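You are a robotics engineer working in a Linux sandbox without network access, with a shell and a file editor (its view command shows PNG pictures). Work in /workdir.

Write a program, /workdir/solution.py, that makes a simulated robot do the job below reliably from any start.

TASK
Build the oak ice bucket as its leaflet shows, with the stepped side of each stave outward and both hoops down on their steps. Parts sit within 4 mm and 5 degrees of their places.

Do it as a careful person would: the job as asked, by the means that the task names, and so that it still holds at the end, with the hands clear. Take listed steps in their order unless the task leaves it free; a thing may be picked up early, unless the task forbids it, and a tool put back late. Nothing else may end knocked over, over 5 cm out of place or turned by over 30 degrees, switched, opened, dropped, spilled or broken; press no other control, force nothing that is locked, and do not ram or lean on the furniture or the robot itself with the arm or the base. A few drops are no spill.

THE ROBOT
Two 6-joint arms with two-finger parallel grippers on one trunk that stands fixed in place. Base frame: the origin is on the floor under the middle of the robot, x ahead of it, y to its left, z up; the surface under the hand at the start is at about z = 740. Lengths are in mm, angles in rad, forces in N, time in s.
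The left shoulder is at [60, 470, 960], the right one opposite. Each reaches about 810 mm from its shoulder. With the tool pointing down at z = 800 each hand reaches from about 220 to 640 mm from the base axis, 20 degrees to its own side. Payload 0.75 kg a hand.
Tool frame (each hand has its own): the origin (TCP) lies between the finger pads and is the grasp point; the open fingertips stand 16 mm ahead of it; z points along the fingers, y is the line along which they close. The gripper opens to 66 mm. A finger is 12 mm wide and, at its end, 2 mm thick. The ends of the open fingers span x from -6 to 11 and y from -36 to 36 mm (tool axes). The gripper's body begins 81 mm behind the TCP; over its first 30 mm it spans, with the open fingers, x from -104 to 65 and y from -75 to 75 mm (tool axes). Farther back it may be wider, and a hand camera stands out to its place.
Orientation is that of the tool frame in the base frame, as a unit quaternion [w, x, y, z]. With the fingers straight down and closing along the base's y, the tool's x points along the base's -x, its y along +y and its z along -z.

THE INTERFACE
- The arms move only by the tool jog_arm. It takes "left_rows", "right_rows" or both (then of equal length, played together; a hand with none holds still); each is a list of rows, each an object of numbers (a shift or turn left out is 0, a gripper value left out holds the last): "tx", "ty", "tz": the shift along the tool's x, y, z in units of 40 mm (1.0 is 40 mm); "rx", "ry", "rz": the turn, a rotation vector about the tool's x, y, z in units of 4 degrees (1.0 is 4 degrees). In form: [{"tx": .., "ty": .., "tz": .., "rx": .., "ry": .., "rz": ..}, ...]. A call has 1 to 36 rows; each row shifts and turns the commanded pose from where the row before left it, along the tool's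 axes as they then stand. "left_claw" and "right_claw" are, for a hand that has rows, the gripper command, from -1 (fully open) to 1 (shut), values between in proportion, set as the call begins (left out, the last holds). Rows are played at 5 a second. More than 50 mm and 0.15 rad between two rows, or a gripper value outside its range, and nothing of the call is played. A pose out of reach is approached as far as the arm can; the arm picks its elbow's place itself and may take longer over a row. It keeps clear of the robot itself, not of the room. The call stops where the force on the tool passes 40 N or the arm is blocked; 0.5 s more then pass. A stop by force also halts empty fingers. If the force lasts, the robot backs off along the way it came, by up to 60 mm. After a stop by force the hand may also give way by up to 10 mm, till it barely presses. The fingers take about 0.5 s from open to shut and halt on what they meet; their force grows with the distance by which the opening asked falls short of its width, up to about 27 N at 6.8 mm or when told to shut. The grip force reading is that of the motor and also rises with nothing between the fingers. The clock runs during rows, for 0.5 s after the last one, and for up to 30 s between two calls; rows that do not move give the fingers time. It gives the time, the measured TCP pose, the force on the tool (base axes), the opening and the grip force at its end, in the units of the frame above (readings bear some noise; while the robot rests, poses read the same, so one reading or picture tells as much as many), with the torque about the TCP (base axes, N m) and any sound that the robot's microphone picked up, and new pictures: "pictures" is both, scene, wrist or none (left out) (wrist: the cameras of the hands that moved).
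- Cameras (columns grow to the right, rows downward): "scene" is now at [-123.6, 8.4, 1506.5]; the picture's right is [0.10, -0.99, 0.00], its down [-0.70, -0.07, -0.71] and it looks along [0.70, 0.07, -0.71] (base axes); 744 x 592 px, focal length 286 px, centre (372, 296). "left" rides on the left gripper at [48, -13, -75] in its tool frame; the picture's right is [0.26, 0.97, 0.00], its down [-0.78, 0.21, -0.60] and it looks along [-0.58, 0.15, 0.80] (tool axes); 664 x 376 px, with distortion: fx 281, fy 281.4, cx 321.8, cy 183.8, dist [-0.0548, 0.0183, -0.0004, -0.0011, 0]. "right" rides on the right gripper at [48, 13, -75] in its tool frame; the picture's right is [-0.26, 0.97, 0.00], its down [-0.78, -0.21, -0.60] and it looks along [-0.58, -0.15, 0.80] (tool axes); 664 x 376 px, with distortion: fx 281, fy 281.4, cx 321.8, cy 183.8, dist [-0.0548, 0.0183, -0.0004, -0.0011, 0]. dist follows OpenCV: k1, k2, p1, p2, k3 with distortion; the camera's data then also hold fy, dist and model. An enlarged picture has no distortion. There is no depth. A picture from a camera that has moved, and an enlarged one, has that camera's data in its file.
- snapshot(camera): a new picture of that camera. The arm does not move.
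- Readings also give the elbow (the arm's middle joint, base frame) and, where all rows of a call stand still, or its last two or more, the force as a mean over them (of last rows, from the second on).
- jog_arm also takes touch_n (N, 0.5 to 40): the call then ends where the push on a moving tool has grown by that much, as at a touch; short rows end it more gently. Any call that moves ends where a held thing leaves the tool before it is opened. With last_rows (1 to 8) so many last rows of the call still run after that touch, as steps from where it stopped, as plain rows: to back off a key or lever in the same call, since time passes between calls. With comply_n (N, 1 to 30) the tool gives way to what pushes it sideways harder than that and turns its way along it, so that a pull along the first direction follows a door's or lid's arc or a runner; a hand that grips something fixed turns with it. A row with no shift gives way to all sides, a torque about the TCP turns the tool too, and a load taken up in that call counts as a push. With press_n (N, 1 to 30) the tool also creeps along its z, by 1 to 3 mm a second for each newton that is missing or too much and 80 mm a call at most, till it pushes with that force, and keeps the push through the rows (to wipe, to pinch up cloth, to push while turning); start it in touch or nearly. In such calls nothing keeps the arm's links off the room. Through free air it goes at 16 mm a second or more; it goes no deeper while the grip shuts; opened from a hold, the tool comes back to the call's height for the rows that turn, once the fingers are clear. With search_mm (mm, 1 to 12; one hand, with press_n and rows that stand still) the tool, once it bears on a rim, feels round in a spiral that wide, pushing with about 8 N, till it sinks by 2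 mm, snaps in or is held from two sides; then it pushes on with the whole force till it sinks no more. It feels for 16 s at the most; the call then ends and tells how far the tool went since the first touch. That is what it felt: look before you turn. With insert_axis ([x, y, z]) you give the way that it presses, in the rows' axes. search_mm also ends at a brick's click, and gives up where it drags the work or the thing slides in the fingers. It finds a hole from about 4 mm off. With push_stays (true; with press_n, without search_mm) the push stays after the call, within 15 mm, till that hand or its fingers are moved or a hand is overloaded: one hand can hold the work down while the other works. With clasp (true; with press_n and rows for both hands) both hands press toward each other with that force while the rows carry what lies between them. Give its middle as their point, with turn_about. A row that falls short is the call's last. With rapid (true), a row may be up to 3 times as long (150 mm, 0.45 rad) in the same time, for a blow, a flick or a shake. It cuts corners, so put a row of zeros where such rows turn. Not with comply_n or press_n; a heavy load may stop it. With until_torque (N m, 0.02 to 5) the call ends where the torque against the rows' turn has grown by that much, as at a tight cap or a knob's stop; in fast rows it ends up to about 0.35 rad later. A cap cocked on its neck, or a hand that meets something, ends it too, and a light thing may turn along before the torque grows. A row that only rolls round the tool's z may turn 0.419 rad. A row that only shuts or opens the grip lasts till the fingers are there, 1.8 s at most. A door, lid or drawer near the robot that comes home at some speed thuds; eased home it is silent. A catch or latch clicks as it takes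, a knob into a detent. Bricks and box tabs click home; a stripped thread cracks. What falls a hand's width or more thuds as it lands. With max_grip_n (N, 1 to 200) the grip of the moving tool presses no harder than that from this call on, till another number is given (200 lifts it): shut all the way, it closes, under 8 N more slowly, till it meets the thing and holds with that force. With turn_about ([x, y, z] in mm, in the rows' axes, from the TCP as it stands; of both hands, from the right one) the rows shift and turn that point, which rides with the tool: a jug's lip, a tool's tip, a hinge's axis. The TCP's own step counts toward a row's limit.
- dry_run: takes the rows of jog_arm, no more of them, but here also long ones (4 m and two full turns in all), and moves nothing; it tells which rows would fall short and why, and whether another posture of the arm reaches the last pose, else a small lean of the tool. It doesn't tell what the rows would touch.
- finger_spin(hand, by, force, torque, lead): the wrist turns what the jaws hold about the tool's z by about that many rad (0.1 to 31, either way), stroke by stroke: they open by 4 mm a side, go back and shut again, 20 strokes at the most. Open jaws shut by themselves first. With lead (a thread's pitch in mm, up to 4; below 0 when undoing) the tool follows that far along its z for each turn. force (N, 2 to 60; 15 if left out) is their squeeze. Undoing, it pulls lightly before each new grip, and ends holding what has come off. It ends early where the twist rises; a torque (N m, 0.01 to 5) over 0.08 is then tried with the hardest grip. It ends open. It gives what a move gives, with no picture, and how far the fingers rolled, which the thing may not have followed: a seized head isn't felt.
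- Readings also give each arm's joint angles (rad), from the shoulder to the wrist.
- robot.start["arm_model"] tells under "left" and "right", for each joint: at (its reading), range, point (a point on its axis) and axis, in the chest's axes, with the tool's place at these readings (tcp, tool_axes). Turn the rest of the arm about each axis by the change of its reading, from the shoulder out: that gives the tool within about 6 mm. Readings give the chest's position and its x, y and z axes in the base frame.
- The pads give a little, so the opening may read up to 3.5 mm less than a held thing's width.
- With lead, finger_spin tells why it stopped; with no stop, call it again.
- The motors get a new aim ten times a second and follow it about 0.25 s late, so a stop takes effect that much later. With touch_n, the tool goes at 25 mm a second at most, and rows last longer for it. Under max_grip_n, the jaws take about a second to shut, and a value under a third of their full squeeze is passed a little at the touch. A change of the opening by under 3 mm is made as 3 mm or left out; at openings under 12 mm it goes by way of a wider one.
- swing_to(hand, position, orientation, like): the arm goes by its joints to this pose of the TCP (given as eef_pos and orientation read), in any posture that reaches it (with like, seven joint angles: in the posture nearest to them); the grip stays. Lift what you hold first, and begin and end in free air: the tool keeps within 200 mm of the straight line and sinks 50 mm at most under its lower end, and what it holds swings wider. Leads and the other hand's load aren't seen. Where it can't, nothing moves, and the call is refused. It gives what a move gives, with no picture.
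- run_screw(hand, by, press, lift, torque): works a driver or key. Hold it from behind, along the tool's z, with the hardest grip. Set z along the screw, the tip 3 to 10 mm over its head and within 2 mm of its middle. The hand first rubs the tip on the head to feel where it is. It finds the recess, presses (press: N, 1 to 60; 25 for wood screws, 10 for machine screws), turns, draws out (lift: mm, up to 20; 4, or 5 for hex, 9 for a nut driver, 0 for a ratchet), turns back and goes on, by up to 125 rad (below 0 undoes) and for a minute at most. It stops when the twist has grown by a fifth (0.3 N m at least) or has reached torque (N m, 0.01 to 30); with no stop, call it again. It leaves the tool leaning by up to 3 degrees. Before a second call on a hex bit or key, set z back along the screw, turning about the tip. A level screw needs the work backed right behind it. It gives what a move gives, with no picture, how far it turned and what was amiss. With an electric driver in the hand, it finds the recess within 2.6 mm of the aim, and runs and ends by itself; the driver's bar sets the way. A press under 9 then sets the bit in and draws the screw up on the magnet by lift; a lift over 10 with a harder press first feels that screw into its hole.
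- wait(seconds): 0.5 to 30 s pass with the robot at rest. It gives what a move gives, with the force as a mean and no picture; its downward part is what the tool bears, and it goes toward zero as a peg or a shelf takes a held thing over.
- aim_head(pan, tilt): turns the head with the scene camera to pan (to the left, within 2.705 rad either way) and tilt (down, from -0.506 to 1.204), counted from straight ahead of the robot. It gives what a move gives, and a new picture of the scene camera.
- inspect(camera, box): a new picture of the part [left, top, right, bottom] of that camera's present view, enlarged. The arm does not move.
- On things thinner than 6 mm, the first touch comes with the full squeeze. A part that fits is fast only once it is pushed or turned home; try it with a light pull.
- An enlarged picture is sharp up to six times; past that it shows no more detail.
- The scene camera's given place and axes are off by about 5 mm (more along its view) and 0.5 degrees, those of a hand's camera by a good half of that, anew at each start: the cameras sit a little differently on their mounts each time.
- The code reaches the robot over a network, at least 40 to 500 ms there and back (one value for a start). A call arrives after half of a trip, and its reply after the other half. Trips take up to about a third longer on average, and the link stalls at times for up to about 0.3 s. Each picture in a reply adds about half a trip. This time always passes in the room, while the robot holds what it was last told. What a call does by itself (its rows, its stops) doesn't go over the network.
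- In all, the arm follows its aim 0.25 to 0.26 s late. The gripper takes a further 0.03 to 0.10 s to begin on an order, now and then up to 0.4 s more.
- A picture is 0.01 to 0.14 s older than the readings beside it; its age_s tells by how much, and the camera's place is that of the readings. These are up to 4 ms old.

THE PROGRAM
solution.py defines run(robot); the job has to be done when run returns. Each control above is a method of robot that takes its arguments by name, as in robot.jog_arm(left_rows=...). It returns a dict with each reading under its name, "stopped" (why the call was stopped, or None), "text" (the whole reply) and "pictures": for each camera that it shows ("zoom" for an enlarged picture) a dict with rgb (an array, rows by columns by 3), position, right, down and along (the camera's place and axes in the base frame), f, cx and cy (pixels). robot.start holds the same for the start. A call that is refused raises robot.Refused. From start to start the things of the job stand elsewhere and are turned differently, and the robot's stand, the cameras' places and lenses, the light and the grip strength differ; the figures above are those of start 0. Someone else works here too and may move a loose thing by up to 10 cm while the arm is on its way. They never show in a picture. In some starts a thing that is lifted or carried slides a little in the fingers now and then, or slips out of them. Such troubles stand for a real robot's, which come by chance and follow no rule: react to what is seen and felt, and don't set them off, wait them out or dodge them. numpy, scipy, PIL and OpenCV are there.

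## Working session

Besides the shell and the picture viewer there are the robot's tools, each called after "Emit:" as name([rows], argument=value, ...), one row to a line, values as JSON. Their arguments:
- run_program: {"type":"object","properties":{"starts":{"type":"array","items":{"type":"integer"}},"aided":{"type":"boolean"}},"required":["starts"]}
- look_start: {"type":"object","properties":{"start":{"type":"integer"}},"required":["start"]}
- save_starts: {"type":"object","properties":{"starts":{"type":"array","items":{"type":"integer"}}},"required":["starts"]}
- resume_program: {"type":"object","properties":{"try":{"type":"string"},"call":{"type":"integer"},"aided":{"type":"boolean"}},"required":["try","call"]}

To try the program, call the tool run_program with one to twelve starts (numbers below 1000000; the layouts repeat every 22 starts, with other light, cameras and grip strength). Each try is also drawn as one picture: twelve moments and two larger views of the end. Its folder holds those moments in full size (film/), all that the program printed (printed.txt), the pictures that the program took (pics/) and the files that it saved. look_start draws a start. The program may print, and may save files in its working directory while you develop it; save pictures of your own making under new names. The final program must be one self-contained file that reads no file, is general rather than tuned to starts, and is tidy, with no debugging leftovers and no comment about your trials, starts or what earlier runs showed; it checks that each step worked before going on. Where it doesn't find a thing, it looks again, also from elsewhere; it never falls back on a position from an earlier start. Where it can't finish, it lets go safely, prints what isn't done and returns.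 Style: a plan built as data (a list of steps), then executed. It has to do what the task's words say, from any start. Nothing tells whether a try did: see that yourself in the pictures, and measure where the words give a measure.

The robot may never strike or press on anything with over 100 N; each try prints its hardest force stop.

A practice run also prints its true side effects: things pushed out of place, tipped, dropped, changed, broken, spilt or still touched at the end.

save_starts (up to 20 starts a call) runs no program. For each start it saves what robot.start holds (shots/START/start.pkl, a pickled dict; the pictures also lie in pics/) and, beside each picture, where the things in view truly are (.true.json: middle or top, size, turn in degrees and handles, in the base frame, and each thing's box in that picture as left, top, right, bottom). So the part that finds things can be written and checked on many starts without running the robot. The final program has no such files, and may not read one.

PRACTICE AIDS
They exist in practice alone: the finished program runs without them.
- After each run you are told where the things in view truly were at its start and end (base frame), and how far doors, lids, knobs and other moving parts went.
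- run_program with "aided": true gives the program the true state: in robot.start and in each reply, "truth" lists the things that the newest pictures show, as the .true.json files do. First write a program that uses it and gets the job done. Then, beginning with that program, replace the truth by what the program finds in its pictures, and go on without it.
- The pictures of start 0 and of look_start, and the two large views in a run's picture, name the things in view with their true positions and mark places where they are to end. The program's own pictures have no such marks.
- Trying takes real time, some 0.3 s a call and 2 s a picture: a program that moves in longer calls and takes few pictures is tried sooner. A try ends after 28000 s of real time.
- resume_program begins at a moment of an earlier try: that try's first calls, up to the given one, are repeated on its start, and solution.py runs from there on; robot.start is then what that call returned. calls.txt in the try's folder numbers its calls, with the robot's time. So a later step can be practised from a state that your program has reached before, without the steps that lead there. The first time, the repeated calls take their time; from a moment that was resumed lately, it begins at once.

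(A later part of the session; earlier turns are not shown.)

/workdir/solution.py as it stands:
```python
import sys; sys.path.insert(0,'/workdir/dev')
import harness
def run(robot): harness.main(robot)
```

```bash
cd /workdir; cat src/p60_staves.py src/p65_bottom.py
```

```text
from p55_bench import *
# ---------------------------------------------------------- handling staves

STAND_OFF = 55.0
HANDOVER_COST = 2.5


def stave_corners(S):
    return apply(S, corners((-24, 24), (-12, 16), (-68, 68)))


def shortfall(arm, T):
    return norm(arm.pose[:3, 3] - T[:3, 3])


def carrier(rig):
    return next((arm for arm in rig.arms.values() if arm.load), None)


def let_go(rig, arm, opening, way):
    """Opens the hand and draws it away."""
    arm.load = None
    rig.grip(arm, opening, settle=3)
    rig.back_off(arm, way)


def measure_load(rig, arm):
    """Looks how the thing in the hand lies in the fingers."""
    shape, guess = arm.load, arm.pose @ arm.held
    outline = np.concatenate(shape.placed(guess))
    view = rig.look(arm.name, outline + 0.15 * (outline - outline.mean(0)))
    P, _ = fit([view], shape, guess, [2, 2, 2, 0.06, 0.06, 0.06], 30)
    if support([view], shape, P) < 0.55:
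        slides = itertools.product(np.arange(-0.3, 0.31, 0.1), np.arange(-1.5, 1.6, 0.12), (-12, 0, 12), (-6, 0, 6))
        poses = [arm.pose @ about(8 * UP, rot_y(turn) @ rot_x(roll)) @ shift(x, 0, z) @ arm.held
                 for roll, turn, x, z in slides]
        P = max(P, search([view], shape, np.array(poses))[0], key=lambda T: score([view], shape, T[None]))
    if shape is STAVE:
        P, _ = polish([view], P)
    if support([view], shape, P) < 0.3:
        raise Trouble(f"the {arm.name} hand's camera does not show what it should hold")
    arm.held = arm.mount @ inv(view.pose) @ P


def choose_grip(rig, bench, S, limit, wished=()):
    """The best grip of either arm on a loose stave; one that stands can be taken as it is to be seated."""
    best, cloud = None, bench.cloud(S)
    for arm in rig.arms.values():
        holds = [(-1.0, grip.pose, grip.width) for grip in wished if grip.arm is arm]
        if S[2, 2] > 0.97:
            options = SlotOrder.of(rig, bench).options(bench.filled)
            least = min([cost for cost, *_ in options], default=0)
            holds += [(cost - least - HANDOVER_COST, S @ G, 8) for cost, owner, _, G in options if owner is arm]
        grip = pick_grip(arm, S, cloud, holds, bench.failed_grips, limit)
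        if grip:
            best, limit = grip, grip.cost
    return best


def choose_stave(rig, bench):
    """The loose stave that is surest and easiest to take, those that lie highest first, and its grip."""
    best, least = None, 16.0
    ranked = [(bench.doubt(S, points) - (S[2, 3] - TABLE_Z) / 25, S) for S, points in bench.staves]
    for extra, S in sorted(ranked, key=lambda entry: entry[0]):
        grip = choose_grip(rig, bench, S, least - extra)
        if grip:
            best, least = (S, grip), grip.cost + extra
    if best is None:
        bench.misses += [S[:3, 3] for S, _ in bench.staves]
        raise Trouble("no stave is found that can be gripped")
    return best


def take_stave(rig, bench, S, grip):
    """Goes to a loose stave, makes sure of it from close by, grips it and lifts it."""
    for _ in range(3):
        arm = grip.arm
        rest(rig, bench, rig.other(arm))
        rig.travel(arm, arm.solve(grip.back(STAND_OFF), arm.easiest(grip.pose)), bench.cloud(), opening=grip.opening)
        others = [P for P, _ in bench.staves if P is not S]
        view = rig.look(arm.name, drum(S[:3, 3], 70, S[2, 3] - 30, S[2, 3] + 30).tolist() + stave_corners(S).tolist())
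        view = view.behind([hull for P in others if norm(P[:3, 3] - S[:3, 3]) < 150 for hull in STAVE.placed(P)])
        seen, points = polish([view], fit([view], STAVE, S, [3, 3, 3, 0.04, 0.04, 0.04])[0])
        if support([view], STAVE, seen) < 0.4:
            bench.misses.append(S[:3, 3])
            raise Trouble("a stave is not where it was seen")
        motion = min((P @ inv(S) for P in turned_about(seen)), key=lambda M: norm(rotvec(M[:3, :3])))
        bench.staves = [(seen, points) if P is S else (P, sure) for P, sure in bench.staves]
        S, planned = seen, Grip(0, arm, motion @ grip.pose, grip.opening, grip.width)
        grip = choose_grip(rig, bench, S, 20, [planned])
        if grip is None:
            bench.misses.append(S[:3, 3])
            raise Trouble("there is no room to grip a stave")
        if grip.arm is arm and alike(grip.back(STAND_OFF), arm.pose, 25, 0.3):
            break
    else:
        raise Trouble("no grip on a stave could be settled")
    back = -grip.pose[:3, 2]
    if abs(arm.width - grip.opening) > 3:
        rig.grip(arm, grip.opening)
    if not rig.approach(arm, grip.pose, back) and shortfall(arm, grip.pose) < 5:
        rig.grip(arm, 0, settle=4)
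        if abs(arm.width - grip.width) < 7 and arm.width > 2.5:
            arm.load, arm.held = STAVE, inv(arm.pose) @ S
    if not arm.load:
        bench.failed_grips.append(grip.pose)
        let_go(rig, arm, grip.opening, back * STAND_OFF)
        raise Trouble("the fingers did not get hold of a stave")
    bench.staves = [stave for stave in bench.staves if stave[0] is not S]
    arm.goal = arm.joints
    rig.straight(arm, shift(*grip.lift * 22) @ arm.pose, 3, settle=0)
    rig.back_off(arm, grip.lift * 45)
    measure_load(rig, arm)


def meeting_spots(bench):
    """Places in the air for handing over, best over the bare table."""
    hollow = [bench.bottom] + [T for name, T in bench.rounds.items() if name == LINER.name]
    grid = itertools.product(np.array([20, 90]) + max(bench.front, 370), (-80, 10, 100, 190), (950, 1010))
    return [(sum(max(0, 120 - norm(T[:2, 3] - spot[:2])) for T in hollow) / 60, spot) for spot in grid]


def hand_over(rig, bench, giver, grips, onward):
    """Passes the stave to the other hand, which takes it by one of these grips."""
    taker, cloud = rig.other(giver), bench.cloud()
    bodies = Body(giver.hulls()), hand(taker.side, 36)
    for _, p, q, G in meetings(giver, taker, grips, meeting_spots(bench), onward)[:150]:
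        giving, taking = forward(giver.side, p), forward(taker.side, q)
        leaving = giver.line(p, giving @ shift(z=-STAND_OFF))
        coming = taker.line(q, taking @ shift(z=-STAND_OFF))
        if leaving and coming and min(body.gap(T @ shift(z=-back), cloud) for back in (0, STAND_OFF)
                                      for body, T in zip(bodies, (giving, taking))) > 25:
            break
    else:
        raise Trouble("the hands find no place to meet")
    rig.travel(giver, p, cloud, TABLE_Z + 40)
    rig.travel(taker, coming[-1], cloud, TABLE_Z + 40, opening=36)
    for attempt in range(2):
        guess = giver.pose @ giver.held
        view = rig.look(taker.name, stave_corners(guess))
        S, _ = fit([view], STAVE, guess, [3, 3, 3, 0.03, 0.03, 0.03], 30, freedom=(5, 5, 5, 0.03, 0.03, 0.03))
        if support([view], STAVE, S) > 0.4 and alike(S, guess, 9, 0.1):
            break
        measure_load(rig, giver)
    else:
        S = giver.pose @ giver.held
    T = S @ G
    if not alike(T, taking, 30, 0.35):
        raise Trouble("the stave has slid in the fingers")
    if not rig.approach(taker, T, -T[:3, 2]) and shortfall(taker, T) < 5:
        rig.grip(taker, 0, settle=4)
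        if 3 < taker.width < 15:
            taker.load, taker.held = STAVE, inv(taker.pose) @ S
    if not taker.load:
        let_go(rig, taker, 36, -T[:3, 2] * STAND_OFF)
        raise Trouble("the other hand did not get hold of the stave")
    let_go(rig, giver, giver.width + 18, -giver.pose[:3, 2] * STAND_OFF)
    rest(rig, bench, giver)
    measure_load(rig, taker)


def regrip(rig, bench):
    """Passes the stave between the hands till one holds it fit for a slot; gives that hand and the slot."""
    order = SlotOrder.of(rig, bench)
    for _ in range(6):
        arm = carrier(rig)
        other, G = rig.other(arm), inv(arm.held)
        direct, slot = min((seating_cost(arm, bench.bottom, slot, bench.filled, G)
                            + order.remaining(bench.filled | {slot}), slot) for slot in order.next_slots(bench.filled))
        options = sorted(order.options(bench.filled), key=lambda option: option[0])
        if not options:
            raise Trouble("no slot is within reach")
        passed = next((option for option in options if option[1] is other and fits_beside(arm, other, option[3])), None)
        twice = options[0][0] + 2 * HANDOVER_COST
        if direct <= min(twice, passed[0] + HANDOVER_COST if passed else np.inf):
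            return arm, slot
        if passed and passed[0] + HANDOVER_COST <= twice:
            _, _, slot, G = passed
            hand_over(rig, bench, arm, [G], other.easiest(seat(bench.bottom, slot) @ G))
        else:
            grips = ([G for G in TENON_GRIPS if fits_beside(arm, other, G)]
                     or [G for G in FLANK_GRIPS + [top_grip(1, 0), top_grip(-1, 0)] if fits_beside(arm, other, G)])
            hand_over(rig, bench, arm, grips, other.goal)
    raise Trouble("the stave could not be brought into a fit grip")


# ------------------------------------------------- lining up with the bucket

def load_at_bucket(rig, bench, arm, cameras):
    """The pose of what the hand holds, measured against the bucket."""
    outline = np.concatenate(arm.load.placed(arm.pose @ arm.held))
    views, tool = aligned_views(rig, bench, arm, outline, cameras)
    P, _ = fit(views, arm.load, tool @ arm.held, [1, 1, 1, 0.012, 0.012, 0.012], 12, 1, (3, 3, 3, 0.04, 0.04, 0.04))
    if support(views, arm.load, P) < 0.33:
        measure_load(rig, arm)
        raise Trouble("what the hand holds has slid in the fingers")
    arm.held = inv(tool) @ P
    return P


def line_up(rig, bench, arm, aim, tip, away, tolerance, cameras=("scene",)):
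    """Brings the load to the aim, its point `tip` within the tolerance; gives how much too high that is.

    The joints stick, so each try comes down the same way, from over and `away`, shifted by the last miss.
    """
    P = load_at_bucket(rig, bench, arm, cameras)
    order = arm.solve(arm.command, arm.reading)
    order = arm.reading if order is None else order
    goal, gain, run_up = shift(*1.5 * away + 3 * UP) @ aim, 1.0, None
    for attempt in range(14):
        T = goal @ inv(P) @ arm.pose
        q, above = arm.solve(T, arm.joints), arm.solve(shift(*3 * away + 12 * UP) @ T, arm.joints)
        if q is None or above is None:
            raise Trouble("the place is out of the arm's reach")
        if run_up is None:
            run_up = np.minimum(above - q, [1, -0.002, 1, 1, 1, 1])
            run_up += 2.3 * arm.lag * np.sign(run_up)
        order = order + gain * (q - arm.joints)
        if any(rig.swing(arm, forward(arm.side, angles), angles) for angles in (order + run_up, order)):
            raise Trouble("something is in the way at the bucket")
        P = load_at_bucket(rig, bench, arm, cameras)
        miss = (apply(P, tip) - apply(aim, tip)) @ aim[:3, :3]
        turn = difference(aim, P)[3:] * [1, 1, arm.load is STAVE]
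        ease = 1 + max(0, attempt - 1) / 6
        if (np.abs(miss[:2]) < np.multiply(tolerance, ease)).all() and miss[2] < 3 and norm(turn) < 0.024 * ease:
            return miss[2]
        goal, gain = aim, 0.9 if norm(miss * [1, 1, 0.5]) > 1.6 else 0.55
    raise Trouble("the part could not be lined up with its place")


def lower_in(rig, arm, height, depth, drift=(0, 0, 0)):
    """Lowers the load onto a rim this far below, wriggles it if it stays there, and takes it in to the depth."""
    rim = arm.pose[2, 3] - height
    low = shift(z=-height - 7) @ arm.command
    rig.send({arm: between(arm.command, low, 1.5)})
    for radius in (2, 3.5, 5):
        if rim - arm.pose[2, 3] < 3:
            rig.send({arm: [shift(*point) @ low for point in ring(radius, -radius / 2, 10)] + [low]})
    if rim - arm.pose[2, 3] < 3:
        return False
    rig.send({arm: between(low, shift(*drift + (7 - depth) * UP) @ low, 2 + depth / 40)})
    return True


# ----------------------------------------------------------- seating staves

TIP = np.array([0, 0, -STAVE_HALF])
TENON_LENGTH = STAVE_HALF + SHOULDER
HOVER = 3.5


def stands_in(rig, bench, arm, slot):
    """How far over its seat a stave stands in this slot."""
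    home = seat(bench.bottom, slot)
    views, _ = aligned_views(rig, bench, arm, stave_corners(home))
    poses = refine(views, STAVE, np.array([shift(z=up) @ home for up in range(0, 15, 2)]),
                   freedom=(1, 1, 3, 0.02, 0.02, 0.02))
    S = poses[score(views, STAVE, poses).argmax()]
    if support(views, STAVE, S) < 0.3 or norm(apply(S, TIP)[:2] - home[:2, 3]) > 3:
        raise Trouble("the stave did not stay in its slot")
    return S[2, 3] - home[2, 3]


def seat_stave(rig, bench, arm, slot):
    """Puts the held stave's tenon into the slot, lets go and looks that it stands."""
    home, free = seat(bench.bottom, slot), free_sides(slot, bench.filled)
    away = home[:3, :3] @ {0: [0, 2, 0], 1: [sum(free), 0.3, 0], 2: [0, 0, 0]}[len(free)]
    aim = shift(z=TENON_LENGTH + HOVER) @ about(apply(home, TIP), rot(0.013 * np.cross(UP, away))) @ home
    entry = arm.solve(slot_entry(home, free) @ inv(arm.held), arm.easiest(home @ inv(arm.held)))
    rig.travel(arm, entry, bench.cloud(), TABLE_Z + 30)
    for _ in range(4):
        height = HOVER + line_up(rig, bench, arm, aim, TIP, away, (0.55, 0.45))
        hover = arm.command
        if (lower_in(rig, arm, height, TENON_LENGTH + 6, -2.5 * home[:3, 1])
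                and load_at_bucket(rig, bench, arm, ("scene",))[2, 3] < home[2, 3] + 7):
            break
        rig.send({arm: between(arm.command, shift(z=22) @ hover, 3) + between(shift(z=22) @ hover, hover, 4)})
    else:
        raise Trouble("the stave did not go into its slot")
    rig.send({arm: between(arm.command, shift(z=4) @ arm.command, 2)}, settle=0)
    let_go(rig, arm, 22, unit(UP - arm.pose[:3, 2]) * 50)
    for _ in range(3):
        height = stands_in(rig, bench, arm, slot)
        if height < 2:
            break
        rig.grip(arm, 0)
        rig.approach(arm, frame(arm.pose[:3, :3], apply(home, (0, -1.5, STAVE_HALF - 10))) @ shift(-2, 0, -16),
                     UP, (height + 25, height + 14, 0))
        rig.back_off(arm, 45 * UP)
    bench.filled |= {slot}
    rest(rig, bench, arm)


def add_stave(rig, bench, number):
    """Fetches a stave and stands it in the next slot, so that this many stand."""
    if len(bench.filled) >= number:
        return
    if not carrier(rig):
        survey(rig, bench)
        take_stave(rig, bench, *choose_stave(rig, bench))
    arm, slot = regrip(rig, bench)
    rest(rig, bench, rig.other(arm))
    seat_stave(rig, bench, arm, slot)
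    find_bucket(rig, bench)
from p60_staves import *
# ---------------------------------------------- bringing the bottom in reach

def put_down(rig, bench, arm, spared=()):
    """Lays what the hand holds on a free part of the table or of the rack, away from the spared points."""
    cloud = np.float32(np.r_[bench.cloud(), np.reshape(spared, (-1, 3))])
    body, options = Body(arm.hulls()), []
    spots = itertools.product(np.arange(bench.front, 600, 35), np.arange(bench.bottom[1, 3], bench.rack[1, 3] + 90, 35))
    for (x, y), yaw, tilt in itertools.product(spots, np.arange(8) * np.pi / 4, (0, 0.4, -0.4, 0.75)):
        T = frame(rot_z(yaw) @ rot_y(tilt) @ DOWN, (x, y, 0))
        on_rack = np.abs(apply(inv(bench.rack), (x, y, 0))[:2]).max() < 60
        T[2, 3] = TABLE_Z + 24 * on_rack + 2 - body.height(T)
        S = T @ arm.held
        options.append((effort(arm, [T, shift(z=60) @ T]) + (S[2, 3] - TABLE_Z - 24 * on_rack) / 6 + on_rack, T))
    options = sorted(options, key=lambda option: option[0])[:400]
    cost, T = min(((cost + max(0, 25 - body.gap(shift(z=3) @ T, cloud[cloud[:, 2] > body.height(T) - 1])) / 2, T)
                   for cost, T in options), key=lambda option: option[0])
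    rig.travel(arm, arm.solve(shift(z=60) @ T, arm.easiest(T)), cloud)
    rig.approach(arm, T, UP, (20, 0))
    if arm.load is STAVE:
        bench.staves.append((arm.pose @ arm.held, 300))
    let_go(rig, arm, arm.width + 16, -arm.pose[:3, 2] * STAND_OFF)


def lane(bench):
    """The bottom's way to where both arms reach all its slots, as points; and the loose staves on it."""
    start, best = bench.bottom[:2, 3], None
    rack = cKDTree(apply(bench.rack, RACK_POINTS)[:, :2])
    tray = cKDTree(np.concatenate([np.linspace(A[:2, 3], B[:2, 3], 12) for A in bench.rounds.values()
                                   for B in bench.rounds.values()] or [[[0, -900]]]))
    staves = [(S, cKDTree(apply(S, STAVE_POINTS[::7])[:, :2])) for S, points in bench.staves if points > 260]
    nearest = min(max(bench.front - 10, 385), start[0])
    for end in itertools.product(np.linspace(nearest, start[0], 8), start[1] + np.arange(-30, 61, 10)):
        way = np.linspace(start, end, 12)
        blocking = [S for S, outline in staves if outline.query(way[1:])[0].min() < min(88, outline.query(start)[0] - 1)]
        cost = (max(0, end[0] - 400) / 14) ** 1.5 + abs(end[1] - start[1]) / 20 + 4 * len(blocking)
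        cost += 3 * (norm(way[-1] - start) > 1) + 100 * (1 < norm(way[-1] - start) < 25)
        for things, room in ((rack, 105), (tray, 180)):
            cost += max(0, min(room, things.query(start)[0]) - things.query(way)[0].min())
        if best is None or cost < best[0]:
            best = cost, way, blocking
    return best[1:]


def rim_grip(rig, bench, travel):
    """An arm and a tool pose with one finger in a slot and one outside the rim, to pull the bottom by."""
    options, cloud = [], bench.cloud()
    cloud = cloud[cloud[:, 2] > bench.bottom[2, 3] + 1]
    for arm, slot, tilt, flip in itertools.product(rig.arms.values(), range(SLOTS), np.arange(-3, 4) * 0.14, (0, np.pi)):
        home = seat(bench.bottom, slot)
        T = home @ shift(0, 9, SHOULDER - 8) @ frame(rot_y(tilt) @ DOWN @ rot_z(flip)) @ shift(-2, 0, -16)
        poses = [T, shift(z=60) @ T, shift(*travel) @ T]
        cost = effort(arm, poses) + 6 * (1 - home[:3, 1] @ unit(travel)) + 8 * tilt ** 2
        if cost < 20:
            cost += max(0, 25 - min(hand(arm.side, 16).gap(P, cloud) for P in poses))
            options.append((cost, arm, T))
    if not options:
        raise Trouble("the bottom's rim is out of reach")
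    return min(options, key=lambda option: option[0])[1:]


def draw_bottom(rig, bench):
    """Clears the way for the bottom and slides it to where both arms reach its slots."""
    if carrier(rig):
        put_down(rig, bench, carrier(rig))
    for _ in range(8):
        find_bucket(rig, bench)
        way, blocking = lane(bench)
        travel = np.r_[way[-1] - way[0], 0]
        if norm(travel) < 1:
            return
        if blocking:
            grips = [(S, grip) for S in blocking if (grip := choose_grip(rig, bench, S, 16))]
            take_stave(rig, bench, *(grips[0] if grips else choose_stave(rig, bench)))
            arm = carrier(rig)
            put_down(rig, bench, arm, np.concatenate([drum(spot, 95, TABLE_Z + 5, TABLE_Z + 30, 40) for spot in way]))
            rest(rig, bench, arm)
            continue
        arm, T = rim_grip(rig, bench, travel)
        rest(rig, bench, rig.other(arm))
        rig.travel(arm, arm.solve(shift(z=60) @ T, arm.easiest(T)), bench.cloud(), opening=16)
        rig.approach(arm, T, UP, (30, 14, 10, 0))
        if shortfall(arm, T) < 4.5:
            rig.grip(arm, 0, settle=4)
            lag = np.zeros(3)
            for share in np.r_[np.linspace(0, 1, int(norm(travel) / 35) + 2)[1:], 1]:
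                if not 3 < arm.width < 13 or rig.straight(arm, shift(*travel * share + lag) @ T, 6, settle=1):
                    break
                lag = np.clip(lag + 0.7 * (travel * share + T[:3, 3] - arm.pose[:3, 3]) * [1, 1, 0], -40, 40)
            bench.bottom = shift(*(arm.pose - T)[:2, 3]) @ bench.bottom
            rig.straight(arm, shift(z=9) @ arm.pose, 5)
            rig.send({arm: between(arm.command, shift(z=25) @ arm.command, 8)}, **arm.claw(13))
        rig.back_off(arm, 50 * UP)
        rest(rig, bench, arm)
    raise Trouble("the bottom could not be brought within reach")
```

```bash
cd /workdir; cat src/p70_rounds.py src/p90_plan.py dev/harness.py dev/build.py
```

```text
from p65_bottom import *
# --------------------------------------------- the hoops, the liner, the lid

YAWS = [frame(rot_z(yaw)) for yaw in np.arange(24) * np.pi / 12]
TILTS = (0, 0.2, -0.2, 0.4, -0.4, 0.6, -0.6, 0.75, -0.75)


def fingertips_at(point, tilt, flip, depth=0.0):
    """The tool pose whose fingers close along y and end this far past the point."""
    return frame(rot_y(tilt) @ DOWN @ rot_z(flip), point) @ shift(-2, 0, depth - 16)


def release_height(part, G):
    """How low over the bottom a part can be brought before the fingers meet the staves."""
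    return max(part.place, STAVE_TOP + 1.5 - hand(1, round(part.width) + 8).height(G))


def best_turn(arm, bench, part, G):
    """The least effort to bring a part, held by the grip G, onto the bucket; and the bucket's frame turned to suit."""
    heights = STAVE_TOP + 30, release_height(part, G) - 4
    return min(((effort(arm, [bench.bottom @ turn @ shift(z=z) @ G for z in heights]), bench.bottom @ turn)
                for turn in YAWS), key=lambda entry: entry[0])


def round_grip(rig, bench, part):
    """The best grip on a round part that also serves for putting it in its place."""
    P, options = bench.rounds[part.name], []
    cloud = near(bench.cloud(part), P[:3, 3], 330)
    opening = round(part.width) + 26
    for arm, tilt, flip in itertools.product(rig.arms.values(), TILTS, (0, np.pi)):
        G = fingertips_at((0, *part.grip), tilt, flip, part.depth - 3 * abs(tilt))
        placing = best_turn(arm, bench, part, G)[0] + 3 * tilt ** 2
        for T in P @ np.array(YAWS) @ G if placing < np.inf else []:
            cost = placing + effort(arm, [T, T @ shift(z=-STAND_OFF), shift(z=60) @ T])
            cost += sum(2.0 for F in bench.failed_grips if alike(T, F, 25, 0.5))
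            if cost < np.inf and hand(arm.side, opening).height(T) > TABLE_Z + 3:
                options.append(Grip(cost, arm, T, opening, part.width))
    own = np.float32(apply(P, part.points))
    for grip in sorted(options, key=lambda grip: grip.cost):
        body = hand(grip.arm.side, opening)
        if min(body.gap(grip.back(back), cloud) for back in (0, 30, 60)) > 5 and body.gap(grip.pose, own) > 2:
            return grip
    raise Trouble(f"there is no room to grip the {part.name}")


def find_round(rig, bench, part):
    """Looks for a round part from the head: where it was, then all over the table."""
    last = bench.rounds.pop(part.name, shift(480, -280, TRAY_Z))
    waiting = [other for other in ROUNDS if other not in bench.mounted]
    for spot, radius in ((last[:3, 3], 190), ((480, -250), 330), (bench.bottom[:3, 3], 260), ((480, 100), 380)):
        view = rig.look("scene", drum(spot, radius, TABLE_Z, TABLE_Z + 60)).besides(bench.bucket(), bench.bottom)
        for name, (T, _) in find_rounds(view, waiting).items():
            if norm((T - bench.bottom)[:2, 3]) > 100:
                bench.rounds[name] = T
        if part.name in bench.rounds:
            return
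    raise Trouble(f"the {part.name} is not to be seen")


def take_round(rig, bench, part):
    """Goes to a round part, makes sure of it from close by, grips it and lifts it."""
    grip, P = round_grip(rig, bench, part), bench.rounds[part.name]
    arm, back = grip.arm, -grip.pose[:3, 2]
    rig.travel(arm, arm.solve(grip.back(STAND_OFF), arm.easiest(grip.pose)), bench.cloud(), opening=grip.opening)
    view = rig.look(arm.name, apply(P, part.points * [1.15, 1.15, 1]))
    seen, _ = fit([view], part.shape, P, [4, 4, 3, 0.03, 0.03, 0], 30, freedom=(8, 8, 4, 0.05, 0.05, 1e-4))
    if support([view], part.shape, seen) < 0.4:
        raise Trouble(f"the {part.name} is not where it was seen")
    T = seen @ inv(P) @ grip.pose
    if rig.approach(arm, T, back) or shortfall(arm, T) > 5:
        bench.failed_grips.append(T)
        raise Trouble(f"the fingers did not get to the {part.name}")
    rig.grip(arm, 0, settle=5)
    arm.load, arm.held = part.shape, inv(arm.pose) @ seen
    del bench.rounds[part.name]
    rig.back_off(arm, 60 * UP)
    try:
        measure_load(rig, arm)
    finally:
        if arm.load and (arm.pose @ arm.held)[2, 3] < seen[2, 3] + 15:
            bench.failed_grips.append(T)
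            let_go(rig, arm, grip.opening, 30 * UP)
    if not arm.load:
        raise Trouble(f"the {part.name} did not come up with the hand")


def watch_bucket(rig, bench, arm):
    """Takes a hand to where it sees the bucket from its side."""
    middle = bench.bottom[:3, 3] + 80 * UP
    rig.travel(arm, vantage(arm, middle, (-0.1, arm.side, 0.9), 330, bench.cloud()), bench.cloud(), TABLE_Z + 40)


def put_round(rig, bench, arm, part):
    """Brings a part over the bucket, lowers it as far as the fingers allow and lets go."""
    other = rig.other(arm)
    cost, base = best_turn(arm, bench, part, inv(arm.held))
    if cost == np.inf:
        put_down(rig, bench, arm)
        raise Trouble(f"the {part.name} hangs so that its place is out of reach")
    aim = base @ shift(z=STAVE_TOP + 6)
    watch_bucket(rig, bench, other)
    rig.travel(arm, arm.easiest(shift(z=24) @ aim @ inv(arm.held)), bench.cloud(), TABLE_Z + 30)
    for _ in range(3):
        height = 6 + line_up(rig, bench, arm, aim, np.zeros(3), np.zeros(3), (0.7, 0.7), ("scene", other.name))
        hover, depth = arm.command, STAVE_TOP - release_height(part, inv(arm.held))
        if (lower_in(rig, arm, height, max(7, depth + 3))
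                and load_at_bucket(rig, bench, arm, ("scene", other.name))[2, 3]
                < base[2, 3] + STAVE_TOP - 0.6 * depth):
            break
        rig.send({arm: between(arm.command, shift(z=22) @ hover, 4) + between(shift(z=22) @ hover, hover, 4)})
    else:
        raise Trouble(f"the {part.name} did not go on")
    let_go(rig, arm, part.width + 10, 60 * UP)


def part_on_bucket(rig, bench, part):
    """The pose of a round part on the bucket, or None if it is not there."""
    for arm in rig.arms.values():
        watch_bucket(rig, bench, arm)
    views, _ = aligned_views(rig, bench, rig.right, drum(bench.bottom[:3, 3], 78, 800, 925), ("scene", "left"))
    leans = (-0.12, -0.06, 0, 0.06, 0.12) if part is not LINER else (0,)
    poses = [bench.bottom @ frame(rot([a, b, 0]), (0, 0, z)) for a in leans for b in leans
             for z in np.arange(part.place, STAVE_TOP + 8, 3)]
    P, _ = search(views, part.shape, np.array(poses), (3, 3, 6, 0.08, 0.08, 1e-4))
    return P if support(views, part.shape, P) > 0.35 else None


def press_down(rig, bench, part, P):
    """Runs a fingertip down onto a ring where it stands highest, presses, and draws it outward there."""
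    inner, height = part.circles[0]
    high = heading(bench.bottom[:2, 3] - P[:2, 3] - inner * P[:2, 2])
    opening, options = 30, []
    for arm, turn, tilt, flip in itertools.product(rig.arms.values(), (0, 0.25, -0.25, 0.5, -0.5), TILTS, (0, np.pi)):
        R = rot_z(high + turn - np.pi / 2)
        spot = apply(P, P[:3, :3].T @ R[:, 1] * (inner + 0.5) + height * UP)
        T = frame(R, spot) @ fingertips_at((0, -opening / 2, 0), tilt, flip, -6 * abs(np.sin(tilt)))
        over = max(25, bench.bottom[2, 3] + STAVE_TOP + 25 - spot[2])
        cost = effort(arm, [shift(z=-10) @ T, shift(z=over) @ T]) + 3 * tilt ** 2 + 4 * abs(turn)
        options.append((cost, arm, T, R[:, 1], over))
    cost, arm, T, out, over = min(options, key=lambda option: option[0])
    if cost == np.inf:
        raise Trouble(f"the {part.name} is out of reach")
    rig.travel(arm, arm.solve(shift(z=over) @ T, arm.easiest(T)), bench.cloud(), opening=opening)
    _, tool = aligned_views(rig, bench, arm, drum(bench.bottom[:3, 3], 75, 800, 880), ())
    T = shift(*(arm.pose - tool)[:3, 3]) @ T
    rig.approach(arm, shift(*2 * out + 5 * UP) @ T, UP, (over - 15, 4, 0))
    for outward, down in ((-0.5, -3), (-0.5, 10), (8, 10)):
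        rig.straight(arm, shift(*outward * out - down * UP) @ T, 2, settle=1)
    rig.back_off(arm, (over + 15) * UP)


def mount(rig, bench, part):
    """Fetches a round part, puts it on the bucket and sees it down to its place."""
    for _ in range(14):
        P = None if carrier(rig) or part.name in bench.rounds else part_on_bucket(rig, bench, part)
        if P is None:
            if not carrier(rig):
                for arm in rig.arms.values():
                    rest(rig, bench, arm)
                find_round(rig, bench, part)
                take_round(rig, bench, part)
            put_round(rig, bench, carrier(rig), part)
        elif abs(P[2, 3] - bench.bottom[2, 3] - part.place) + 60 * norm(P[:2, 2]) < 2.5:
            bench.mounted.append(part)
            return
        elif part is LID:
            bench.rounds[part.name] = P
            take_round(rig, bench, part)
        else:
            press_down(rig, bench, part, P)
    raise Trouble(f"the {part.name} does not go down to its place")


def clear_hands(rig, bench):
    for arm in rig.arms.values():
        rest(rig, bench, arm)
from p70_rounds import *
# ----------------------------------------------------------------- the plan

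@dataclass
class Step:
    name: str
    action: object
    arguments: tuple = ()
    tries: int = 5


def plan():
    return ([Step("learning where the hands are", learn_arms, tries=3),
             Step("finding the parts", find_parts, tries=3),
             Step("bringing the bottom within reach", draw_bottom)]
            + [Step(f"stave {number}", add_stave, (number,), tries=14) for number in range(1, SLOTS + 1)]
            + [Step(part.name, mount, (part,)) for part in ROUNDS]
            + [Step("taking the hands clear", clear_hands)])


def recover(rig, bench):
    """Backs both hands out into free air with what they hold, and looks for the bucket again."""
    for arm in rig.arms.values():
        rig.resync(arm)
    if bench.rack is None:
        return
    for arm in sorted(rig.arms.values(), key=lambda arm: arm.load is not None):
        around = np.r_[bench.cloud(), surface(rig.other(arm).placed(), 15)]
        if Body(arm.hulls()).gap(arm.pose, around) < 15 or arm.pose[2, 3] < TABLE_Z + 50:
            rig.back_off(arm, 50 * (UP if arm.load else -arm.pose[:3, 2]))
    for arm in rig.arms.values():
        rest(rig, bench, arm)
    find_bucket(rig, bench)


def perform(rig, bench, step):
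    """Tries a step till it has worked; tells whether it did."""
    for attempt in range(step.tries):
        try:
            if attempt:
                recover(rig, bench)
            step.action(rig, bench, *step.arguments)
            return True
        except (Trouble, rig.robot.Refused) as trouble:
            print(f"{step.name}: {trouble}")
    return False


def give_up(rig, bench):
    """Puts down what is held and takes the hands clear."""
    for action in (lambda: recover(rig, bench),
                   lambda: carrier(rig) and put_down(rig, bench, carrier(rig)),
                   lambda: recover(rig, bench)):
        with contextlib.suppress(Trouble, rig.robot.Refused):
            action()


def run(robot):
    rig, bench, steps = Rig(robot), Bench(), plan()
    for number, step in enumerate(steps):
        if not perform(rig, bench, step):
            give_up(rig, bench)
            print("Not done:", ", ".join(step.name for step in steps[number:]))
            return
    print("The ice bucket is built.")
"""Dev wrapper: runs the built program with tracing, fit logs and checkpoints."""
import os; os.environ['OPENBLAS_NUM_THREADS']='1'
import sys,types,pickle,time,io,traceback,functools
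sys.path.insert(0,'/workdir/dev')
import build,cv2,numpy as np
cv2.setNumThreads(1); np.set_printoptions(precision=1,suppress=True,linewidth=200)
def load(path=None):
    M=types.ModuleType('M'); sys.modules['M']=M; src=build.source()
    if path: open(path,'w').write(src)
    exec(compile(src,path or 'main.py','exec'),M.__dict__); return M
def desc(T): return '%s yaw %.0f tilt %.0f ny %.2f'%(T[:3,3].round(1),np.degrees(np.arctan2(T[1,0],T[0,0])),np.degrees(np.arccos(np.clip(T[2,2],-1,1))),T[2,1])
def dd(x): return np.r_[x[:3],np.degrees(x[3:])].round(1)
def consts(M):
    c={n:getattr(M,n) for n in ('STAVE','BOTTOM','RACK','BLACK_HOOP','BRASS_HOOP','LINER','LID')}
    c.update({n+'.shape':c[n].shape for n in ('BLACK_HOOP','BRASS_HOOP','LINER','LID')}); return c
def dump(M,obj,f):
    ids={id(v):k for k,v in consts(M).items()}
    class P(pickle.Pickler):
        def persistent_id(s,o):
            if id(o) in ids: return ids[id(o)]
            if isinstance(o,(Counting,M.SlotOrder)): return 'none'
            if isinstance(o,np.ndarray) and o.dtype==np.uint8 and o.ndim==3: return 'img %d %d'%o.shape[:2]
    P(f).dump(obj)
def undump(M,f):
    c=consts(M)
    class U(pickle.Unpickler):
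        def persistent_load(s,k): return None if k=='none' else np.zeros((*map(int,k.split()[1:]),3),np.uint8) if k.startswith('img') else c[k]
    return U(f).load()
class Counting:
    def __init__(s,robot,n=0): s.r,s.n,s.t=robot,n,robot.start.get('t',0); s.Refused=robot.Refused; s.start=robot.start; s.say=None; s.truth=robot.start.get('truth')
    def __getattr__(s,name):
        def f(**k):
            try: r=getattr(s.r,name)(**k)
            except s.Refused as e: s.n+=s.refused_counts; s.say('REFUSED',name,str(e)[:200]); raise
            s.n+=1; s.t=r.get('t',s.t); s.truth=r.get('truth',s.truth); s.last=r
            if r.get('stopped'): s.say('STOP',name,str(r['stopped'])[:160])
            elif name=='jog_arm' and 'short' in r.get('text',''): s.say('TEXT',[l for l in r['text'].split('\n') if 'short' in l][0][:200])
            return r
        return f
    refused_counts=0
TRACED='learn_arms find_parts draw_bottom survey take_stave hand_over regrip seat_stave line_up lower_in stands_in put_down recover choose_stave choose_grip lane rim_grip find_bucket measure_load mount take_round put_round part_on_bucket press_down round_grip'.split()
def main(robot,resume=None,until=None,after=None,patch=None):
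    M=load('main.py'); R=Counting(robot,resume[1] if resume else 0); out=open('trace.txt','w',buffering=1); flog=open('fits.pkl','wb'); os.makedirs('ck',exist_ok=True)
    def say(*a): print('%4d %5.0f'%(R.n,R.t),*a,file=out)
    R.say=M.say=say; M.desc,M.dd=desc,dd; state={'step':0}
    if resume:
        rig,bench,state['step']=undump(M,open('/workdir/runs/%s/ck/%d.pkl'%resume,'rb')); rig.robot=R
        for k,v in vars(M.Bench()).items(): bench.__dict__.setdefault(k,v)
    else: rig,bench=M.Rig(R),M.Bench()
    def ckpt(tag):
        with open('ck/%d.pkl'%R.n,'wb') as f: dump(M,(rig,bench,state['step']),f)
        say('ckpt',tag)
    M.ckpt=ckpt
    def short(x):
        if isinstance(x,M.Arm): return x.name
        if isinstance(x,M.Round): return x.name
        if isinstance(x,M.Grip): return 'Grip(%.1f %s w%.0f/%.0f z%s)'%(x.cost,x.arm.name,x.width,x.opening,(x.pose[:3,2]*10).round().astype(int))
        if isinstance(x,np.ndarray): return desc(x) if x.shape==(4,4) else str(x) if x.size<7 else str(x[-1]) if x.ndim==2 and x.shape[1]==2 else '.'
        if isinstance(x,(tuple,list)): return '('+', '.join(map(short,x[:3]))+(' ..%d'%len(x) if len(x)>3 else '')+')'
        if isinstance(x,(M.Rig,M.Bench)): return ''
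        return '%.2f'%x if isinstance(x,float) else str(x)
    def traced(name,f):
        @functools.wraps(f)
        def g(*a,**k):
            if name in('regrip','seat_stave','hand_over','survey','recover','take_round','put_round','part_on_bucket','press_down'): ckpt(name)
            if name in('take_stave','hand_over','seat_stave','put_down','recover','mount','take_round','put_round','press_down'): say('>',name,' '.join(filter(None,map(short,a[:4]))))
            c=time.process_time(); r=f(*a,**k)
            if name=='survey': say('survey','rack',desc(bench.rack)[:27],' '.join('%d(%.0f,%.0f,%.0f)'%(p,*S[:3,3]) for S,p in bench.staves))
            elif name=='measure_load': say('  held',a[1].name,'w%.1f'%a[1].width,'G',M.inv(a[1].held)[:3,3],'z',M.inv(a[1].held)[:3,2]*10,'y',M.inv(a[1].held)[:3,1]*10)
            elif name in('learn_arms','find_bucket'): say('bottom',desc(bench.bottom))
            elif name not in('choose_grip',) and r is not None: say('<',name,short(r),'cpu%.1f'%(time.process_time()-c))
            return r
        return g
    for n in TRACED:
        if hasattr(M,n): setattr(M,n,traced(n,getattr(M,n)))
    look=M.Rig.look
    def look2(s,*a,**k):
        v=look(s,*a,**k); v.call=R.n; return v
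    M.Rig.look=look2
    support=M.support; names={id(v):k for k,v in consts(M).items()}
    def support2(views,shape,T):
        r=support(views,shape,T); fr=sys._getframe(1); who=fr.f_code.co_name; nm=names.get(id(shape)) or (sorted(bench.filled),[p.name for p in bench.mounted])
        pickle.dump(dict(who=who,shape=nm,T=T,share=r,views=[(v.call,v.pose,np.packbits(v.hidden)) for v in views]),flog); flog.flush()
        extra=''
        if who in('load_at_bucket','part_on_bucket') and shape is not M.STAVE:
            say('    %s'%who[:7],len(views),'%.2f'%r,T[:3,3]-bench.bottom[:3,3],'n',np.degrees(T[:2,2]),state.pop('b',''))
        elif who=='load_at_bucket':
            H=min((M.seat(bench.bottom,k) for k in range(12)),key=lambda H:M.norm((H-T)[:2,3])); D=M.inv(H)@T; extra='tip %s rot %s'%(M.apply(D,M.TIP)-[0,0,M.SHOULDER],np.degrees(M.rotvec(D[:3,:3])))
            say('    at',len(views),'%.2f'%r,extra,state.pop('b',''))
        elif who=='bucket_in': state['b']=state.get('b','')[-60:]+' b%.2f%s'%(r,dd(M.difference(bench.bottom,T))[[0,1,2,5]])
        elif who=='take_stave': say('    close %.2f'%r,dd(M.difference(fr.f_locals['S'],T)))
        elif who=='hand_over': say('    taker %.2f'%r,dd(M.difference(fr.f_locals['guess'],T)))
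        elif who=='measure_load': say('    inhand %.2f'%r,dd(M.difference(fr.f_locals['guess'],T)))
        elif who=='stands_in': say('    stands %.2f'%r,dd(M.difference(fr.f_locals['home'],T)),state.pop('b',''))
        elif who in('find_bucket','<setcomp>') and shape is M.STAVE: r>.35 and say('    slot? %.2f'%r)
        else: say('    %s %.2f'%(who,r),desc(T))
        return r
    M.support=support2
    fs=M.find_staves
    def fs2(views,*a,**k):
        r=fs(views,*a,**k); pickle.dump(dict(who='survey',shape='STAVE',T=[T for T,_ in r],share=[p for _,p in r],views=[(v.call,v.pose,np.packbits(v.hidden)) for v in views]),flog); flog.flush(); return r
    M.find_staves=fs2
    sf=M.shortfall
    def sf2(arm,T):
        say('    reach',arm.name,dd(M.inv(T)[:3,:3].repeat(1,0) is None or M.difference(np.eye(4),M.inv(T)@arm.pose))); return sf(arm,T)
    M.shortfall=sf2
    gr=M.Rig.grip
    def gr2(s,arm,o,**k):
        r=gr(s,arm,o,**k)
        if o==0: say('    shut',arm.name,'%.1f'%arm.width)
        return r
    M.Rig.grip=gr2
    M.print=lambda *a:say('PRINT',*a)
    if patch: patch(M,rig,bench)
    try:
        steps=M.plan()
        for n in range(state['step'],len(steps) if until is None else min(until,len(steps))):
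            state['step']=n; say('=====',steps[n].name,'cpu %.0f'%time.process_time()); ckpt('step')
            if not M.perform(rig,bench,steps[n]): say('FAILED'); print('FAILED',steps[n].name); M.give_up(rig,bench); break
        else:
            state['step']+=1; ckpt('end')
            if after: after(M,rig,bench)
    except Exception: say(traceback.format_exc()); print(traceback.format_exc()[-200:])
    print('filled',len(bench.filled),'mounted',len(bench.mounted),'t %.0f calls %d cpu %.0f'%(R.t,R.n,time.process_time()))
import glob,re,sys
def source():
    parts=[re.sub(r'^from p\d\d_\w+ import \*\n','',open(f).read(),flags=re.M).strip('\n') for f in sorted(glob.glob('/workdir/src/p*.py'))]
    return '\n\n\n'.join(parts)+'\n'
if __name__=='__main__':
    open(sys.argv[1] if len(sys.argv)>1 else '/workdir/solution.py','w').write(source())
```

```bash
cd /workdir; cat dev/t_rests.py dev/t_pick.py dev/see.py dev/q.py dev/evaldet.py; ls runs | tail -15; du -sh runs; df -h . | tail -1
```

```text
from see import *
globals().update({k:v for k,v in vars(M).items() if not k.startswith('__') and k not in('load','view','shape','pic')})
def rests(S, solids):
    points = apply(S, STAVE_POINTS)
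    touching = points[:, 2] < min(points[:, 2].min(), TRAY_Z + 2) + 2.5
    touching |= cKDTree(near(solids, S[:3, 3], 75)).query(points, distance_upper_bound=5)[0] < 5
    reach = (points[touching] - apply(S, (0, 1, 0))) @ ring(1, 0, 12).T
    return reach.max(0, initial=-99).min() > -3
import collections
cnt=collections.Counter(); shares=[]
for k in (0,1,2,3,5,6,7,8,9):
    run=f'019_start{k}'; cks=sorted(int(c[:-4]) for c in os.listdir(f'/workdir/runs/{run}/ck')); S=[]
    for f in fits(run):
        if f['who']=='load_at_bucket': shares.append((round(f['share'],2),k,f['views'][0][0]))
        if f['who']!='survey': continue
        c=f['views'][-1][0]; ck=[x for x in cks if x>=c]
        if not ck: continue
        rig,bench,_=undump(M,open(f'/workdir/runs/{run}/ck/{ck[0]}.pkl','rb'))
        if len(bench.filled)<1: continue
        base=np.r_[bench.furnishings(),bench.bucket_points()]
        for n,(T,p) in enumerate(zip(f['T'],f['share'])):
            sol=np.concatenate([base]+[apply(P,STAVE_POINTS) for P in f['T'] if P is not T]); S.append((T,p,rests(T,sol)))
    good=[T for T,p,r in S if p>400]
    for T,p,r in S:
        true=any(norm((T-G)[:3,3])<9 for G in good); cnt[true,bool(r),'hi' if p>400 else 'lo']+=1
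        if not true and r and p>130 or true and not r and p<400: print(k,'true' if true else 'false',r,int(p),desc(T))
print(cnt); print(sorted(shares)[:25],len(shares))
from evaldet import *
for s in map(int,sys.argv[1:]):
    V,R,F,J=case(s,[0,1,2]); L,M,X=pickle.load(open(f'/workdir/runs/015_start{s}/log.pkl','rb')); B=X['B']
    st=pickle.load(open('/workdir/shots/0/start.pkl','rb')); arms=[Arm(n,st) for n in SIDE]
    good=[T for (T,_),j in zip(F,J) if j[0]]
    out=[]
    for T in good:
        cloud=np.float32(np.concatenate([apply(R,RACK_POINTS),surface(BOTTOM.placed(B))]+[apply(P,STAVE_POINTS) for P in good if P is not T]))
        t=time.time(); g=None
        for a in arms: g=pick_grip(a,T,cloud,limit=g.cost if g else 14) or g
        out.append(('%.1f%s'%(g.cost,g.arm.name[0]) if g else 'NONE '+desc(T))+'(%.1fs)'%(time.time()-t))
    print('   ',' '.join(out))
"""see.py RUN call[:who] ...  draws the logged fits on the picture of that call"""
from harness import *
import json,glob
from show import sheet
M=load(); COL=[(0,255,0),(0,255,255),(255,0,255),(255,255,255),(0,90,255),(255,0,0)]
def fits(run):
    f=open(f'/workdir/runs/{run}/fits.pkl','rb')
    while True:
        try: yield pickle.load(f)
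        except EOFError: return
def pic(run,call):
    d=f'/workdir/runs/{run}/'
    if run.startswith('019'): call-=sum(1 for l in open(d+'trace.txt') if 'REFUSED' in l and int(l.split()[0])<=call)
    ins=[int(l.split()[0]) for l in open(d+'calls.txt') if 'inspect' in l]
    fs=sorted(glob.glob(d+'pics/*_zoom.png'),key=lambda x:int(os.path.basename(x).split('_')[0]))
    f=fs[ins.index(call)-len(ins)]
    p=json.load(open(f[:-3]+'json')); p['rgb']=cv2.imread(f)[:,:,::-1].copy(); return p
def view(run,call,pose,hidden):
    class V(M.View):
        def depths(s,h):
            m=M.View.depths(s,h)
            if not hasattr(s,'hidden'): m[np.unpackbits(hidden)[:s.height*s.width].reshape(s.height,s.width)[::2,::2]>0]=1
            return m
    return V(pic(run,call),pose)
def shape(n):
    if isinstance(n,str): return consts(M)[n]
    b=M.Bench(); b.filled=n[0]; b.mounted=[p for p in M.ROUNDS if p.name in n[1]]; return b.bucket()
def draw(v,items,scale=1,im=None,col=0):
    if im is None:
        im=cv2.resize(v.rgb,None,fx=scale,fy=scale,interpolation=cv2.INTER_CUBIC)
        h=cv2.resize(np.uint8(v.hidden),im.shape[1::-1],interpolation=cv2.INTER_NEAREST)>0; im[h]=im[h]*[1,.8,1]+[0,50,0]
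    for n,(sh,T) in enumerate(items):
        m=M.Match(v.behind(sh.placed(T)) if isinstance(sh,M.Assembly) else v,sh,T[None])
        for x,y,nx,ny,w in zip(m.x[0],m.y[0],m.nx[0],m.ny[0],m.length[0]):
            if w>0: cv2.line(im,tuple(np.int32((np.array([x-ny,y+nx])+.5)*scale*8-4)),tuple(np.int32((np.array([x+ny,y-nx])+.5)*scale*8-4)),COL[(n+col)%6],1,cv2.LINE_AA,3)
    return im
if __name__=='__main__':
    run=os.path.basename(glob.glob('/workdir/runs/'+sys.argv[1])[0]); F=list(fits(run)); ims=[]; sc=float(os.environ.get('S',1))
    for c in map(int,sys.argv[2:]):
        im=None; n=0; last={}
        for f in F:
            for call,pose,h in f['views']:
                if call==c: last[f['who']]=(f,pose,h)
        for f,pose,h in last.values():
            Ts=f['T'] if isinstance(f['T'],list) else [f['T']]
            im=draw(view(run,c,pose,h),[(shape(f['shape']),T) for T in Ts],sc,im,n); n+=1
        if im is None: im=cv2.resize(pic(run,c)['rgb'],None,fx=sc,fy=sc)
        cv2.putText(im,str(c),(5,20),0,.6,(255,255,0),2); ims.append(im)
    sheet(ims,int(os.environ.get('C',2)))
from harness import *
M=load()
for c in sys.argv[2:]:
    rig,bench,step=undump(M,open(f'/workdir/runs/{sys.argv[1]}/ck/{c}.pkl','rb'))
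    print(c,[(a.name,a.width,a.pose[:3,3].round(),a.load is not None) for a in rig.arms.values()])
    if os.environ.get('T'): print(rig.reply['text'][:1500])
from exp import *
cv2.setNumThreads(1)
def judge(T,tr,off):
    c=apply(T,[0,2.5,0])-off; t=min(tr,key=lambda t:norm(c-t['centre'])); d=norm(c-t['centre'])
    tilt=np.degrees(np.arccos(T[2,2])); yaw=(np.degrees(heading(-T[:,0]))-t['yaw']+180)%360-180
    return d<5 and abs(tilt-t['tilt'])<6 and (abs(yaw)<10 or abs(T[2,0])>.85),d,tr.index(t)
def case(s,use):
    L,M,X=pickle.load(open(f'/workdir/runs/015_start{s}/log.pkl','rb')); B=X['B']
    tr=[t for t in X['truth'] if t['name']=='oak stave']; off=B[:3,3]-np.array(X['truth'][0]['centre'])-[0,0,13]
    V=[logview(L[0])]+[logview(l) for l in L if l['tag']=='wrist']; V=[V[i] for i in use]; t=time.time()
    R,rs=find_rack(V),0; t1=time.time()
    W=[v.besides(RACK,R).besides(BOTTOM,B) for v in V]
    F=find_staves(W,lambda P:(P[:,0]>220)&(P[:,0]<800)&(P[:,1]>B[1,3]-30)&(P[:,1]<620),np.float32(np.r_[apply(R,RACK_POINTS),surface(BOTTOM.placed(B))]),least=40*len(V))
    J=[judge(T,tr,off) for T,_ in F]
    print(s,'rack',desc(R)[:28],int(rs),'%.1f %.1fs'%(t1-t,time.time()-t1),sum(j[0] for j in J),'/',len(tr),' '.join('%d%s'%(f[1],'' if j[0] else '!%d'%j[1]) for f,j in zip(F,J)),flush=True)
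    return V,R,F,J
if __name__=='__main__':
    use=[int(c) for c in sys.argv[1]]; ims=[]
    for s in map(int,sys.argv[2:]):
        V,R,F,J=case(s,use); ims+=[draw(v,[(STAVE,T) for T,_ in F]+[(RACK,R)],labels=[int(p) for _,p in F]+['']) for v in V[:2]]
    sheet(ims[:4],2)
015_start6
015_start7
016_start0
016_start8
017_start0
018_start8
019_start0
019_start1
019_start2
019_start3
019_start5
019_start6
019_start7
019_start8
019_start9
2.8G	runs
/dev/vda        252G  4.2G   77G   6% /
```

```bash
cd /workdir; grep -n "^ 9[5-9][0-9] \|^10[0-1][0-9] " runs/019_start2/trace.txt | cut -d: -f2- | cut -c1-170 | head -50
```

```text
 950  1660     shut left 7.8
 955  1671     inhand 0.78 [ 0.8  0.9 -1.2 -0.1  0.7 -0.1]
 955  1671     inhand 0.78 [ 0.7 -0.4 -1.2 -0.1  0.5 -0. ]
 955  1671   held left w7.7 G [-0.7 -0.7 52.3] z [  0.  -0. -10.] y [ -0. -10.   0.]
 955  1671 < regrip (left, 0) cpu2.5
 955  1671 ckpt seat_stave
 955  1671 > seat_stave left 0
 959  1679     at 2 0.66 tip [-2.7 21.4 35.6] rot [-0.3  0.6  0.4]  b0.64[-0.4  0.9  0.1 -0.3] b0.68[-1.  -0.2  1.9  0.3]
 963  1683     at 2 0.53 tip [4.3 8.7 2.2] rot [-0.7 -1.1  0.7]  b0.64[-0.4  1.1 -0.1 -0.4] b0.72[ 0.3 -0.1 -0.  -0. ]
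 967  1686     at 2 0.56 tip [-0.5  1.4  3.4] rot [-1.2  0.4 -0.6]  b0.67[-0.5  0.7 -0.3 -0.5] b0.68[-0.9 -0.1  1.5  0.2]
 971  1690     at 2 0.67 tip [0.9 0.5 3.4] rot [-1.4 -0.  -0.2]  b0.65[-0.5  0.5 -0.6 -0.3] b0.68[-0.9 -0.1  1.7  0.3]
 975  1693     at 2 0.58 tip [0.1 0.3 3.7] rot [-1.5 -0.   0.6]  b0.64[-0.4  1.  -0.  -0.3] b0.67[-0.2 -0.   0.5 -0.2]
 975  1693 < line_up 0.25 cpu4.0
 979  1708 < lower_in False cpu0.0
 982  1713     at 2 0.60 tip [ 0.3 -4.   8.1] rot [-1.9 -1.3  0.4]  b0.63[-0.6  0.9  0.  -0.4] b0.64[ 0.6 -0.  -0.4  0.2]
 986  1716     at 2 0.54 tip [3.9 7.5 3.8] rot [-1.2 -0.4  0.5]  b0.64[-0.8  0.7 -0.6 -0.4] b0.70[ 0.2 -0.1  0.1  0.3]
 990  1720     at 2 0.59 tip [-0.1  1.   3.6] rot [-1.4 -0.   0.1]  b0.66[-0.4  0.6 -0.4 -0.3] b0.68[-0.2 -0.2  0.8 -0.1]
 994  1724     at 2 0.58 tip [-1.3 -1.1  4.4] rot [-1.8  0.4 -0.2]  b0.65[-0.4  0.7 -0.3 -0.4] b0.68[-0.2 -0.1  0.7 -0. ]
 998  1727     at 2 0.65 tip [1.5 0.7 1.9] rot [-1.2 -0.3 -0.1]  b0.66[-0.5  0.5 -0.4 -0.4] b0.67[-0.2 -0.2  0.7  0.1]
1002  1731     at 2 0.57 tip [-0.4 -0.1  3.5] rot [-1.5 -0.  -0. ]  b0.65[-0.7  0.8 -0.5 -0.4] b0.67[-0.2 -0.2  0.8 -0. ]
1002  1731 < line_up 0.02 cpu4.8
1006  1745 < lower_in False cpu0.0
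1009  1750     at 2 0.64 tip [-0.1 -3.6  8.5] rot [-1.9 -1.5 -0.4]  b0.63[-0.4  0.5  0.  -0.4] b0.61[-0.5 -0.1  1.2  0.7]
1013  1754     at 2 0.54 tip [3.5 7.7 4.2] rot [-1.2 -0.6  0.2]  b0.61[-0.1  1.  -0.3 -0.2] b0.71[-0.3 -0.2  1.   0.4]
1017  1757     at 2 0.63 tip [0.6 0.3 1.1] rot [-1.1  0.2  0.1]  b0.65[-0.5  0.6 -0.4 -0.3] b0.67[ 0.2 -0.1  0.2  0.1]
```

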